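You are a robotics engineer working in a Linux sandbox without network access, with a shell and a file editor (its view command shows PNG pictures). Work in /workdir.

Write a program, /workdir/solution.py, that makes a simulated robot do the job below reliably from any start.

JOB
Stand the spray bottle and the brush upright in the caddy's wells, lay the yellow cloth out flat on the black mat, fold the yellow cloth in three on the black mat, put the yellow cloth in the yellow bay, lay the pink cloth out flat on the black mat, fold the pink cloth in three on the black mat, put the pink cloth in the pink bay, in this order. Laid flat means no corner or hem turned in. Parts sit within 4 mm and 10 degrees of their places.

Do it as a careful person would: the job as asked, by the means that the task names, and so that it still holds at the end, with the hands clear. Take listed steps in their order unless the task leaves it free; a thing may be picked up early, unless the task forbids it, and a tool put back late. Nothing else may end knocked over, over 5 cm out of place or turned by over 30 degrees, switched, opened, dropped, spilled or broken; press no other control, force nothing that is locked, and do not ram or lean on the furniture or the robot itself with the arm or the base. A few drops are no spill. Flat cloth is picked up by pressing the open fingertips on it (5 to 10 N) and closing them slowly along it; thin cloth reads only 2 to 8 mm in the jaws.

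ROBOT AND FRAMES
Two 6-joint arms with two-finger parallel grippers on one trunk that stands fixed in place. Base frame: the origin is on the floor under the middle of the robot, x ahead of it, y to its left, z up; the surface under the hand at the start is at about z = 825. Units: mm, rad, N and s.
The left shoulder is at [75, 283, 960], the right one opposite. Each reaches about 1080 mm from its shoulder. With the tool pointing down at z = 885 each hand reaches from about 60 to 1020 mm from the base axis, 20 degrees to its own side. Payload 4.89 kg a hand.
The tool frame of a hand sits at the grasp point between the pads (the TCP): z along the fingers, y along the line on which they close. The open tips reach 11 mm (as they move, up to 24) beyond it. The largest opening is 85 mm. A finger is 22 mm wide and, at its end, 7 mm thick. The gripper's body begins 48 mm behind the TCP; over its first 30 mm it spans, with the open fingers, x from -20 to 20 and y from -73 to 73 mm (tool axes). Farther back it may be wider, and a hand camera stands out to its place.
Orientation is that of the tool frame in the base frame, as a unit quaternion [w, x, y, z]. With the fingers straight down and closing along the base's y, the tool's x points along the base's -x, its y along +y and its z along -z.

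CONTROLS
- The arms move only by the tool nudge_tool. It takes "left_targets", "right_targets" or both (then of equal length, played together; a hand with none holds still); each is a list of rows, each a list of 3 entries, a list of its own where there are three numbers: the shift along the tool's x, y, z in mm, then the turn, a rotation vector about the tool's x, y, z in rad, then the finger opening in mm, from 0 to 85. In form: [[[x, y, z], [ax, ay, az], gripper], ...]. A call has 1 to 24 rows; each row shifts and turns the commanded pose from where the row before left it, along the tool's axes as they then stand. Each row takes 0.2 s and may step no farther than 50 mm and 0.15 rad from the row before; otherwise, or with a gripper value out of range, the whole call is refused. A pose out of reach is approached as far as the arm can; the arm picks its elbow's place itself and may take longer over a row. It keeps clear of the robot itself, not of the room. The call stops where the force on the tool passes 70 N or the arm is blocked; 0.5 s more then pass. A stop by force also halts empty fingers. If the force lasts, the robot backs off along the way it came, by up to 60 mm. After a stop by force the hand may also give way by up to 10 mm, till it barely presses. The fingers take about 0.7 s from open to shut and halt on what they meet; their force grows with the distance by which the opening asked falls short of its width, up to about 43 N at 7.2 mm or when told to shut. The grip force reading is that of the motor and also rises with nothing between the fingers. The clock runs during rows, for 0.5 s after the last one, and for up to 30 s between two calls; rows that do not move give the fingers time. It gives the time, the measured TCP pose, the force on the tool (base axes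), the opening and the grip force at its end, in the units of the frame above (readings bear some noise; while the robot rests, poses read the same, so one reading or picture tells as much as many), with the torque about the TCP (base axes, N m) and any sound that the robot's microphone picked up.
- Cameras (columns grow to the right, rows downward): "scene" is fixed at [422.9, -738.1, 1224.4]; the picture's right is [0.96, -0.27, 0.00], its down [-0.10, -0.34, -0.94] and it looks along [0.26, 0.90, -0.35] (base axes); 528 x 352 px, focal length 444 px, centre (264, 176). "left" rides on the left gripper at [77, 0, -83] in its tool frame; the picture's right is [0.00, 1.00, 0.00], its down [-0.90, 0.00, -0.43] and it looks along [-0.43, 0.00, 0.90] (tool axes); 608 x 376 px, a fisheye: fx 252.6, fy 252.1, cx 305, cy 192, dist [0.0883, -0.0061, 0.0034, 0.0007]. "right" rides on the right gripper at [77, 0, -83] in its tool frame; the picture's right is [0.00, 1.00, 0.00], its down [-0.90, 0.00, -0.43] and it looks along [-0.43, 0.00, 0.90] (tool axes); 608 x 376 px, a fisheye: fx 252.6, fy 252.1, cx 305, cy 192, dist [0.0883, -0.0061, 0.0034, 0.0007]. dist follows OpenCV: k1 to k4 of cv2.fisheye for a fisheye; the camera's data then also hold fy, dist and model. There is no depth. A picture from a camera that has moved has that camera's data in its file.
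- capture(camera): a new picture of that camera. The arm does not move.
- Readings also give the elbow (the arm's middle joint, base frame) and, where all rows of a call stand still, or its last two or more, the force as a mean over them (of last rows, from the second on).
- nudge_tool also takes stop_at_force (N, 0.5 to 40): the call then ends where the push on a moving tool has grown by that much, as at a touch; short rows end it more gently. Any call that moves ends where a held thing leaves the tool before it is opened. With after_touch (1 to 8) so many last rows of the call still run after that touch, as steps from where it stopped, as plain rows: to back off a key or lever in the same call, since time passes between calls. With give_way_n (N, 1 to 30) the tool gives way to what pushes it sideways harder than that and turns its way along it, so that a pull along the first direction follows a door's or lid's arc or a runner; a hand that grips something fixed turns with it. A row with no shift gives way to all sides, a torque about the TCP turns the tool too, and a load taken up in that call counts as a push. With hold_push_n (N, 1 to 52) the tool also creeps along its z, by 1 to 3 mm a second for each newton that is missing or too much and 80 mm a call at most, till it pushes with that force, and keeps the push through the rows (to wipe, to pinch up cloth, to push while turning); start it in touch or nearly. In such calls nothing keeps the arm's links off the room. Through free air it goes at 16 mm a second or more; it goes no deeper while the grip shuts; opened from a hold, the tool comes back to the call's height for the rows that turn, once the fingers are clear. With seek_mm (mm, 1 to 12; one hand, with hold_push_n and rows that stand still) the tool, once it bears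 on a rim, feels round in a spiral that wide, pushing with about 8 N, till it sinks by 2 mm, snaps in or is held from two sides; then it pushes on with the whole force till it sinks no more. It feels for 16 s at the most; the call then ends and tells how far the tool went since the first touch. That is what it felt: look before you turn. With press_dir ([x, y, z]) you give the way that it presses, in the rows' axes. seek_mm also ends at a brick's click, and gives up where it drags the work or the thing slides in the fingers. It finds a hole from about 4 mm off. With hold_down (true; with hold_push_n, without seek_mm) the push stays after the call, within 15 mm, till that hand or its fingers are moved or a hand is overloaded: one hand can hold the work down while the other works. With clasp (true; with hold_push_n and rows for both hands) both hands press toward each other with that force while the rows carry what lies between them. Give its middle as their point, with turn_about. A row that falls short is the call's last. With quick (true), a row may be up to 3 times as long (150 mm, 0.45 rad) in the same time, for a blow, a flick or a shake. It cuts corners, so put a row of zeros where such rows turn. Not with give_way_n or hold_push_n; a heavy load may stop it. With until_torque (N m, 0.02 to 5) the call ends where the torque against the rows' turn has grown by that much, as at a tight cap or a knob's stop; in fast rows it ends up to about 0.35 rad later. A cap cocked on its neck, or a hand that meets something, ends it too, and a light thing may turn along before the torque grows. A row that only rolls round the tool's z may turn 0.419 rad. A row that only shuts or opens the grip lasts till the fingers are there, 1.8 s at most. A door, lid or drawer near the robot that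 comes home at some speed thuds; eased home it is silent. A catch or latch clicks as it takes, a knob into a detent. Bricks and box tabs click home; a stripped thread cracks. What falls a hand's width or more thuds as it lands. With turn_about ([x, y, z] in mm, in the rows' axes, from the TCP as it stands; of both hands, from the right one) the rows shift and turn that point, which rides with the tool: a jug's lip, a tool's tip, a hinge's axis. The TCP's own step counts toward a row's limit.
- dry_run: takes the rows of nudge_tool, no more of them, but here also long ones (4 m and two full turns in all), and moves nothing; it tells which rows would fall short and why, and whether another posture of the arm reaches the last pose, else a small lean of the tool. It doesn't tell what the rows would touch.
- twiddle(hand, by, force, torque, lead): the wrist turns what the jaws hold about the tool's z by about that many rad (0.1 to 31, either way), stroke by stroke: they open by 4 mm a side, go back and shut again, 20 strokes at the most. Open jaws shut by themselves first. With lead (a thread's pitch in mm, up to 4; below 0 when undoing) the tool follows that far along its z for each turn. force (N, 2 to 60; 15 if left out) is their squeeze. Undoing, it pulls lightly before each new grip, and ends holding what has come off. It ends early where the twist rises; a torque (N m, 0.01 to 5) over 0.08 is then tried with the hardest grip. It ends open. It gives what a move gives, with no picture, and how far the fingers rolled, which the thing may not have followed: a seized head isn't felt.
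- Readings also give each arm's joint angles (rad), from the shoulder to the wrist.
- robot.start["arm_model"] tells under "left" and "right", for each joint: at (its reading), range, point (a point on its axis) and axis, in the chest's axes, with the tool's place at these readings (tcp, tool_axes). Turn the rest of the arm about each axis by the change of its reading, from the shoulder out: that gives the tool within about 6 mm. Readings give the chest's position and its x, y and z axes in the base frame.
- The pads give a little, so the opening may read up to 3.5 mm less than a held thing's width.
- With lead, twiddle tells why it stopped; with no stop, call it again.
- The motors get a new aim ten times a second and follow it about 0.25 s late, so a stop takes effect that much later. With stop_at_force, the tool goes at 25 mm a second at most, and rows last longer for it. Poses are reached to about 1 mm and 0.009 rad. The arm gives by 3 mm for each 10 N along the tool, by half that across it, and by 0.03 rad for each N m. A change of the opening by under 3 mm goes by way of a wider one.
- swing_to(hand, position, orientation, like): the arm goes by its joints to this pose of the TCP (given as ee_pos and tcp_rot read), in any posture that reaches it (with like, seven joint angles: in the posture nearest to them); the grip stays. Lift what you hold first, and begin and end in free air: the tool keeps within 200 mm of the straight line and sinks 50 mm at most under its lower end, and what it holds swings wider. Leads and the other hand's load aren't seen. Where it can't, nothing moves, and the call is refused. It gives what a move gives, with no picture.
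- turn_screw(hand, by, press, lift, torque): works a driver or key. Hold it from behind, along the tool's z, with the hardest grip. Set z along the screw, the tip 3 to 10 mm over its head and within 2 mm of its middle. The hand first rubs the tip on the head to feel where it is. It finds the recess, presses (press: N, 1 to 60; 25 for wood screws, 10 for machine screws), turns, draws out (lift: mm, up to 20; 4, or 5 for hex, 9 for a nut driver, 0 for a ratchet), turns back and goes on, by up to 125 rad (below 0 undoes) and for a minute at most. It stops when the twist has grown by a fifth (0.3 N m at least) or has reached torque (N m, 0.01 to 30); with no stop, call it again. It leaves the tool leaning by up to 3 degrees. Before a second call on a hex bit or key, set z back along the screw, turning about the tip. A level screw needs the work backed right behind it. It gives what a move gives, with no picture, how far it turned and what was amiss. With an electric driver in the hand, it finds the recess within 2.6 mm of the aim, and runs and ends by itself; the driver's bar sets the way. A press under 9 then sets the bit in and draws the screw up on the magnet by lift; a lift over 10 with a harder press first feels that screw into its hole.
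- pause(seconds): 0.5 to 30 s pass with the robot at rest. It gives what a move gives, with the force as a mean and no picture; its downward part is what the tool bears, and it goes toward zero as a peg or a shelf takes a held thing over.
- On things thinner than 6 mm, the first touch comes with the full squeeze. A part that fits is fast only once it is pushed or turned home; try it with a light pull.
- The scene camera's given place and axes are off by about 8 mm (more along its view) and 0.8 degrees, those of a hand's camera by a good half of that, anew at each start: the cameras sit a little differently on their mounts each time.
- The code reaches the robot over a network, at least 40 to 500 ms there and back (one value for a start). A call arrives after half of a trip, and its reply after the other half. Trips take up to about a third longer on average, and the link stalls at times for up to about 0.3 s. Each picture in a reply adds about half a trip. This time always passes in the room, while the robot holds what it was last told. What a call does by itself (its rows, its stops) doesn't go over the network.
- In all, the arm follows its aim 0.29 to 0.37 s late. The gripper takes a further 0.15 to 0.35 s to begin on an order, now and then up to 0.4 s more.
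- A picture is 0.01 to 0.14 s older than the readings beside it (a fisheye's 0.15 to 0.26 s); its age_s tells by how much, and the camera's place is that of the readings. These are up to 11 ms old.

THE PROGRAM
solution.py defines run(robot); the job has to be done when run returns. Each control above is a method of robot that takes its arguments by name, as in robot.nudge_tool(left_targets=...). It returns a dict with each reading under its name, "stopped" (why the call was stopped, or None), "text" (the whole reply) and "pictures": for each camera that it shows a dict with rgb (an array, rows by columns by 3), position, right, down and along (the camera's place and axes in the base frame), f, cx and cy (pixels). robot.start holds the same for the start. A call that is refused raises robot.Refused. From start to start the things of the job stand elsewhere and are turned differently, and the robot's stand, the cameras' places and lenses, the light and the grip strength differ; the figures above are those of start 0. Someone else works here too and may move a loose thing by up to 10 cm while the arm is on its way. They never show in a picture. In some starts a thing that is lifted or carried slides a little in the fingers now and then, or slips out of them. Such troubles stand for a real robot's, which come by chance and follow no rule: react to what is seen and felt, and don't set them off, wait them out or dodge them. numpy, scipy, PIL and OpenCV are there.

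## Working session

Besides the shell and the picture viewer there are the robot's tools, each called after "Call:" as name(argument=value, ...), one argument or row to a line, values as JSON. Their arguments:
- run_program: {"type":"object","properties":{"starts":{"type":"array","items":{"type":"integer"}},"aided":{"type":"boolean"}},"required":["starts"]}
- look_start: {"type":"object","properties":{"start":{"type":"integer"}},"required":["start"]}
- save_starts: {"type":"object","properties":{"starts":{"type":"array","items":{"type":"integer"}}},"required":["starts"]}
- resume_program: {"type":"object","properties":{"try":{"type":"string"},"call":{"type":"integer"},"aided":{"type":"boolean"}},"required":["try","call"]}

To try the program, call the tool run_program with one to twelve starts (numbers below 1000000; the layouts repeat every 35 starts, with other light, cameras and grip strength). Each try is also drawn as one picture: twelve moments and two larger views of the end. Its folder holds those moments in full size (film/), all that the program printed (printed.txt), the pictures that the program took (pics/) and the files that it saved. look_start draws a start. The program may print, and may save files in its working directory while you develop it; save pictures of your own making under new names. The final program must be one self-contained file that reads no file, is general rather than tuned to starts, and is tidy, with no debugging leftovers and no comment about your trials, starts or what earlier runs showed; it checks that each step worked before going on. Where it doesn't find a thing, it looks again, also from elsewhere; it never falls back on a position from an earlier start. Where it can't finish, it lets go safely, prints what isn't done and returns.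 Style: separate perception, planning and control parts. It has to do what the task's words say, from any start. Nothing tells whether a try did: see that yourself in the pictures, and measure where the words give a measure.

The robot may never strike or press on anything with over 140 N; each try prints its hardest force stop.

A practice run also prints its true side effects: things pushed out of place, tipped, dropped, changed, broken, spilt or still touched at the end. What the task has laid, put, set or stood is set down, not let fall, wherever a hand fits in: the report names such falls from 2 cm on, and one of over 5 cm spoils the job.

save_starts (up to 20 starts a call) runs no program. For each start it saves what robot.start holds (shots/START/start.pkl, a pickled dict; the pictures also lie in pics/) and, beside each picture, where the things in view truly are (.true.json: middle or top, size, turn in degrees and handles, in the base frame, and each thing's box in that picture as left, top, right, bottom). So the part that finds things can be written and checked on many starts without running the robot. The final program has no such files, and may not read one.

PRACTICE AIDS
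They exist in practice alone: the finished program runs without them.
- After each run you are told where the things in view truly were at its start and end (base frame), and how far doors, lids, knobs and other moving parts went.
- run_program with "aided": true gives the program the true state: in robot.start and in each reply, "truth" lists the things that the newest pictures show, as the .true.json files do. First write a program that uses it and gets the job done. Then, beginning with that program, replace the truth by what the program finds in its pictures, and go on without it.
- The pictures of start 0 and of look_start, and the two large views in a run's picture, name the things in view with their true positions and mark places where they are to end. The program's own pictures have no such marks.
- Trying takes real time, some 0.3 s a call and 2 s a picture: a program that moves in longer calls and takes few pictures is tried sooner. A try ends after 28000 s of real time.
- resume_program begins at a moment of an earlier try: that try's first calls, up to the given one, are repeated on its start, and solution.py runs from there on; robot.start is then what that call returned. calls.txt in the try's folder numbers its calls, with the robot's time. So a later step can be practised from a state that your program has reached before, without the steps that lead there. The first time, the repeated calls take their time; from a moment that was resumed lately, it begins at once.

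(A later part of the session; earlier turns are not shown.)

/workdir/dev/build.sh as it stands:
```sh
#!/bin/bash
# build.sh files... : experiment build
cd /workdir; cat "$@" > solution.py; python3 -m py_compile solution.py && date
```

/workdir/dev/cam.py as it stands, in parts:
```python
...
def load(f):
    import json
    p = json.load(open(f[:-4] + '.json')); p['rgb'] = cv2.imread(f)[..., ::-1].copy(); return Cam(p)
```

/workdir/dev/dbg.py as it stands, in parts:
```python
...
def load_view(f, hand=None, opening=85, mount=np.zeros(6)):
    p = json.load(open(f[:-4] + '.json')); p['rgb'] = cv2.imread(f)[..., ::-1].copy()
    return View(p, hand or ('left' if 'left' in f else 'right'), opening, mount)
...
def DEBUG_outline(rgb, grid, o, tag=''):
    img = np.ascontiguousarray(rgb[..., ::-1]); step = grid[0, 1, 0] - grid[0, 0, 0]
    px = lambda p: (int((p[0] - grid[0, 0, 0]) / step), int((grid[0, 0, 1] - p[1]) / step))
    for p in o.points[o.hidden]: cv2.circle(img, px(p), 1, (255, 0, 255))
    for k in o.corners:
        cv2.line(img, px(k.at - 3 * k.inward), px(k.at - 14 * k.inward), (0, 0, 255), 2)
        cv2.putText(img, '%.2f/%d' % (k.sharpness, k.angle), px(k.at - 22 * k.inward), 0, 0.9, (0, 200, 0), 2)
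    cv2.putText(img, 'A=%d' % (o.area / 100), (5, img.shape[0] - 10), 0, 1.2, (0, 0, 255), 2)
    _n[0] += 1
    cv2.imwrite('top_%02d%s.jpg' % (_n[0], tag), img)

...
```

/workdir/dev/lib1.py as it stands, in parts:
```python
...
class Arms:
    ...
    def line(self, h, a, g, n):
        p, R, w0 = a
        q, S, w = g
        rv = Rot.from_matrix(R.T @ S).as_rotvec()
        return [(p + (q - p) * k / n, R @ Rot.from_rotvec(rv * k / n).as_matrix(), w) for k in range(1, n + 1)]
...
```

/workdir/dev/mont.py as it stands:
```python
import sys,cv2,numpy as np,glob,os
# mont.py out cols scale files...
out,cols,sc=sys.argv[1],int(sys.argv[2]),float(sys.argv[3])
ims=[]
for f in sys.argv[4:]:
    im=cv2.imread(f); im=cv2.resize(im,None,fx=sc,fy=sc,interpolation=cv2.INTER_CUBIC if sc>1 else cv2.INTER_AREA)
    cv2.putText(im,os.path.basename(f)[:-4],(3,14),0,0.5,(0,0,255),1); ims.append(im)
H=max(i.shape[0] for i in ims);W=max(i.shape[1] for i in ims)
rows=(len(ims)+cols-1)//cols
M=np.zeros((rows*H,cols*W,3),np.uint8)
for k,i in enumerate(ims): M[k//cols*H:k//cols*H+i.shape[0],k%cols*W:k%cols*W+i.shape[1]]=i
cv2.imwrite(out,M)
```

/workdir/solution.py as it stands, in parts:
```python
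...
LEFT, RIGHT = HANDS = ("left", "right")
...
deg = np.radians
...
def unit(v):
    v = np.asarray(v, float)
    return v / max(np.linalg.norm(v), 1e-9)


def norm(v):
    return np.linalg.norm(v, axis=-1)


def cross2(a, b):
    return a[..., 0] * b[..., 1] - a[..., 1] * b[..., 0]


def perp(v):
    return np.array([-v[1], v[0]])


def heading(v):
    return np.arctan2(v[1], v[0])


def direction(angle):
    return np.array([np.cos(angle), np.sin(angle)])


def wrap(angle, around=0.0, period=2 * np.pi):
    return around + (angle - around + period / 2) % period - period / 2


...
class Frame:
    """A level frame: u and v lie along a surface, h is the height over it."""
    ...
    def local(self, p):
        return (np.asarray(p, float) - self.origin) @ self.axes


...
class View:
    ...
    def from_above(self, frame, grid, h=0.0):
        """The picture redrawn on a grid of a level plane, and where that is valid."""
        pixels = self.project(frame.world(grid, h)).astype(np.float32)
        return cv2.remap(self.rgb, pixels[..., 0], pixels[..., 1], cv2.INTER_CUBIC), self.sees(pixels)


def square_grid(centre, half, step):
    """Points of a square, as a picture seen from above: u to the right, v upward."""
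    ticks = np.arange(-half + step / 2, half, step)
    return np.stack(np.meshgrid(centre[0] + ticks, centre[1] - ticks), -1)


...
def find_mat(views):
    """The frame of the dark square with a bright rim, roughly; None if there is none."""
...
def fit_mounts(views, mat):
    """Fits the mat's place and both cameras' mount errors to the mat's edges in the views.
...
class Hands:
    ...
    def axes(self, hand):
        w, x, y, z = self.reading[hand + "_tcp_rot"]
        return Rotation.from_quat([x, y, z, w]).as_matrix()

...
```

View /tmp/m.jpg

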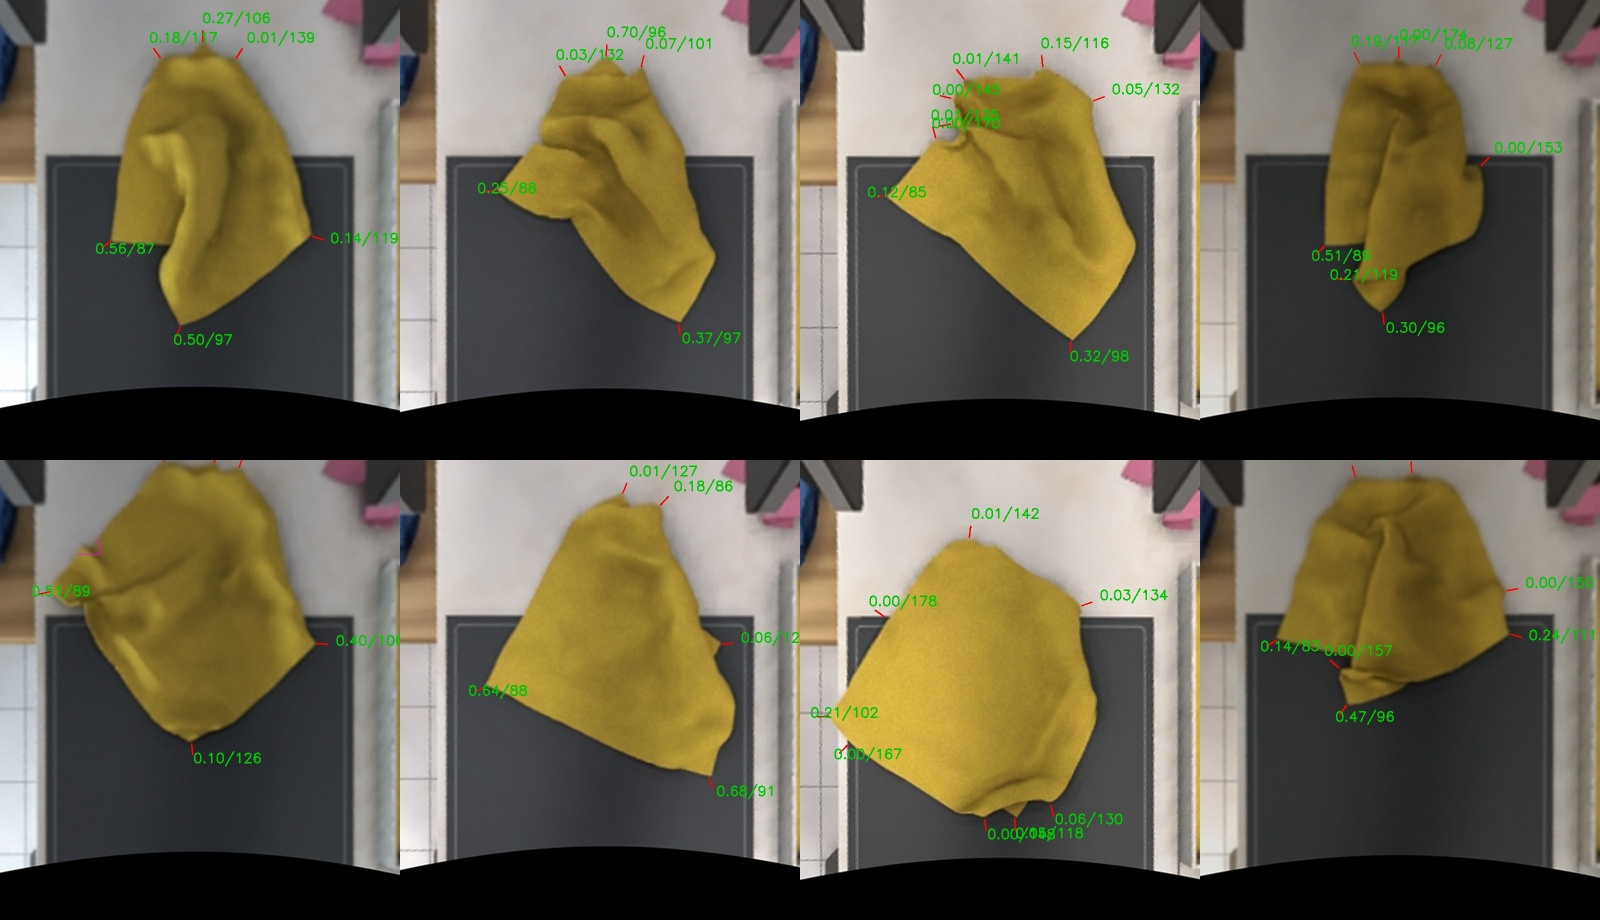

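```bash
cd /workdir && cat > src/d_cloth.py <<'EOF'


# ----------------------------------------------------------------------------
# Perception: cloth
# ----------------------------------------------------------------------------

Dye = namedtuple("Dye", "hues saturation weights")
DYES = {"yellow": Dye((17, 35), 110, (0.5, 0.5, -1.0)), "pink": Dye((150, 179), 55, (1.0, -1.0, 0.0))}

# A point of the rim that sticks out; trust (0 to 1) tells how much it looks like a cut corner.
Corner = namedtuple("Corner", "at inward trust")


def colour_mask(rgb, colour):
    """Where the colour shows, out to half its strength at a blurred edge."""
    dye = DYES[colour]
    hue, saturation, value = cv2.split(cv2.cvtColor(rgb, cv2.COLOR_RGB2HSV))
    strength = cv2.GaussianBlur(rgb.astype(np.float32) @ np.float32(dye.weights), (0, 0), 1.0)
    right_hue = (hue > dye.hues[0]) & (hue < dye.hues[1]) & (value > 25)
    pure = cv2.morphologyEx((right_hue & (saturation > dye.saturation)).astype(np.uint8), cv2.MORPH_OPEN, disc(1))
    if not pure.any():
        return pure > 0
    core = cv2.erode(cv2.morphologyEx(pure, cv2.MORPH_CLOSE, disc(3)), disc(8))
    full = cv2.dilate(strength * pure, disc(7))
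    rim = (cv2.dilate(pure, disc(4)) > 0) & (strength > 0.5 * full) & (strength > 0.25 * np.median(strength[pure > 0]))
    return rim | (core > 0)


def disc(radius):
    return cv2.getStructuringElement(cv2.MORPH_ELLIPSE, (2 * radius + 1,) * 2)


def fit_line(points):
    """Middle, direction (first to last point) and scatter of points along a line."""
    middle = points.mean(0)
    along = np.linalg.svd(points - middle, full_matrices=False)[2][0]
    along = along * np.sign(along @ (points[-1] - points[0]))
    return middle, along, cross2(points - middle, along).std()


class Outline:
    """The rim of a cloth seen from above: points a millimetre apart, anticlockwise."""

    def __init__(self, points, hidden):
        self.points, self.hidden = points, hidden
        twice = cross2(points, np.roll(points, -1, 0))
        self.area = twice.sum() / 2
        self.centre = ((points + np.roll(points, -1, 0)) * twice[:, None]).sum(0) / (3 * twice.sum())
        self.corners = self._corners()

    def _corners(self):
        p, n = self.points, len(self.points)
        before, after = p - np.roll(p, 9, 0), np.roll(p, -9, 0) - p
        turn = np.arctan2(cross2(before, after), (before * after).sum(1))
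        corners = []
        for i in np.flatnonzero(turn > deg(25)):
            near = np.arange(i - 12, i + 13) % n
            if turn[i] == turn[near].max() and not self.hidden[near].any():
                inward = unit(unit(perp(after[i])) + unit(perp(before[i])))
                corners.append(Corner(p[i], inward, (self._squareness(i, 18) + self._squareness(i, 40)) / 2))
        return corners

    def _squareness(self, i, leg):
        """How well two straight hems of this length meet in a sharp right angle at point i."""
        p, n = self.points, len(self.points)
        (m0, d0, e0), (m1, d1, e1) = (fit_line(p[(i + s * np.arange(4, leg)) % n]) for s in (-1, 1))
        if abs(cross2(d0, d1)) < 0.3:
            return 0.0
        meet = m0 + d0 * cross2(m1 - m0, d1) / cross2(d0, d1)
        angle = np.arccos(np.clip(d0 @ d1, -1, 1))
        rounding = max(norm(p[np.arange(i - 8, i + 9) % n] - meet).min() - 1.5, 0)
        return np.exp(-((angle - np.pi / 2) / deg(20)) ** 2 - (rounding / 2.5) ** 2 - ((e0 + e1) * 15 / leg) ** 2)


def find_cloth(view, frame, colour, allowed, centre=(0, 0), half=270, h=1.0):
    """The outline of the largest patch of the colour within allowed(u, v); None if there is none."""
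    step = 0.5
    grid = square_grid(centre, half, step)
    rgb, seen = view.from_above(frame, grid, h)
    seen &= allowed(grid[..., 0], grid[..., 1])
    mask = colour_mask(rgb * seen[..., None], colour).astype(np.uint8)
    rims = cv2.findContours(mask, cv2.RETR_EXTERNAL, cv2.CHAIN_APPROX_NONE)[0]
    rim = max(rims, key=cv2.contourArea, default=None)
    if rim is None or cv2.contourArea(rim) * step ** 2 < 1500:
        return None
    cols, rows = rim[:, 0].T
    unseen = cv2.dilate(np.pad(~seen, 1, constant_values=True).astype(np.uint8), disc(3))[1:-1, 1:-1]
    points = gaussian_filter1d(grid[rows, cols], 1.5, axis=0, mode="wrap")
    length = np.r_[0, np.cumsum(norm(np.diff(points, axis=0)))]
    even = np.arange(0, length[-1], 1.0)
    hidden = np.interp(even, length, unseen[rows, cols]) > 0
    outline = Outline(np.stack([np.interp(even, length, points[:, k]) for k in (0, 1)], 1), hidden)
    DEBUG_outline(rgb, grid, outline)
    return outline


class Box:
    """The rectangle that most of an outline follows; its axes a and b are those nearest u and v."""

    def __init__(self, outline):
        p = outline.points[~outline.hidden]
        along = np.roll(p, -8, 0) - np.roll(p, 8, 0)
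        headings = np.arctan2(along[:, 1], along[:, 0])
        angle = np.angle(np.exp(4j * headings).sum()) / 4
        for width in deg([20, 10, 5]):
            off = wrap(headings - angle, 0, np.pi / 2)
            angle += np.average(off, weights=np.exp(-(off / width) ** 2) + 1e-9)
        self.angle, self.axes = angle, np.array([direction(angle), perp(direction(angle))])
        limits = np.zeros((2, 2))
        for k, axis in enumerate(self.axes):
            for side, sign in enumerate((-1, 1)):
                facing = np.abs(wrap(headings - heading(perp(sign * axis)))) < deg(20)
                reach = (p[facing] if facing.sum() > 15 else p) @ axis * sign
                limits[k, side] = sign * np.percentile(reach, 65 if facing.sum() > 15 else 100)
        self.size = limits[:, 1] - limits[:, 0]
        self.centre = limits.mean(1) @ self.axes
        self.outline = outline

    def point(self, ab):
        return self.centre + np.asarray(ab, float) @ self.axes

    def corner(self, signs):
        return self.point(np.asarray(signs) * self.size / 2)

    def inward(self, signs):
        return unit(-np.asarray(signs, float) @ self.axes)

    def missing(self, signs):
        """How far the cloth stays short of a corner of the box, along the diagonal."""
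        return ((self.outline.points - self.corner(signs)) @ self.inward(signs)).min()

    def misfit(self):
        """How far the outline strays from the box at most."""
        outside = np.abs((self.outline.points - self.centre) @ self.axes.T) - self.size / 2
        return np.abs(outside.max(1)).max()


BOX_CORNERS = ((-1, -1), (1, -1), (1, 1), (-1, 1))
EOF
python3 - <<'EOF'
s=open('/workdir/dev/dbg.py').read()
s=s.replace("""'%.2f/%d' % (k.sharpness, k.angle), px(k.at - 22 * k.inward), 0, 0.9, (0, 200, 0), 2)""","""'%d' % (100 * k.trust), px(k.at - 22 * k.inward), 0, 1.1, (0, 200, 0), 3)""")
s=s.replace("    for p in o.points[o.hidden]:","    for p in o.points[::6]: cv2.circle(img, px(p), 1, (255, 255, 0))\n    for p in o.points[o.hidden]:")
open('/workdir/dev/dbg.py','w').write(s)
EOF
dev/build.sh src/{a_geometry,b_camera,d_cloth,e_arms,g_control}.py dev/{dbg,x3}.py
cat > dev/load.py <<'EOF'
import glob, os, re
exec(open('/workdir/solution.py').read())
def run_cal(run):
    d = '/workdir/runs/%s/' % run
    for l in open(d + 'log.txt'):
        if l.startswith('CAL'):
            o, y, m = eval(l[3:].split('#')[0]); return Frame(o, deg(y)), dict(zip(HANDS, map(np.array, m)))
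    fs = sorted(glob.glob(d + 'pics/*left.png') + glob.glob(d + 'pics/*right.png'))[:6]
    vs = [load_view(f) for f in fs]; M, me, sc = fit_mounts(vs, find_mat(vs[:2])); return M, me
def overviews(run):
    M, me = run_cal(run)
    for f in sorted(glob.glob('/workdir/runs/%s/pics/*right.png' % run))[3:]:
        v = load_view(f, mount=me[RIGHT])
        if abs(M.local(v.place)[2] - 333) < 20: yield M, v
EOF
cat > /tmp/t.py <<'EOF'
exec(open('/workdir/dev/load.py').read())
os.makedirs('/tmp/o',exist_ok=True); os.chdir('/tmp/o'); os.system('rm -f *.jpg')
for r in ('012_start7','012_start42','012_start77','012_start112'):
    l=list(overviews(r))
    for M,v in (l[0],l[-1]): find_cloth(v,M,'yellow',free,(0,90),220)
for r in ('010_start42','010_start112'):
    l=list(overviews(r))
    for M,v in l[-2:]:
        o=find_cloth(v,M,'yellow',free,(0,40),220); b=Box(o); print(b.centre,b.size,np.degrees(b.angle),[round(b.missing(s)) for s in BOX_CORNERS],b.misfit())
EOF
python3 /tmp/t.py; python3 dev/mont.py /tmp/m.jpg 4 0.45 /tmp/o/*.jpg
```

```text
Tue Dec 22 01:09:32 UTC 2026
[-28.75  29.41] [246.49 243.89] -0.7091231882115215 [1, 27, -1, 44] 37.028260611855714
[-23.41  21.56] [245.42 243.41] -2.1030989555345863 [11, 24, 2, 39] 32.60869704862672
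[15.95 19.07] [247.58 234.06] 5.454723333831403 [1, 35, 15, 22] 25.679370915963517
[25.25 17.53] [246.5  230.67] 4.645341440579557 [7, 33, 13, 8] 23.922965678469538
```

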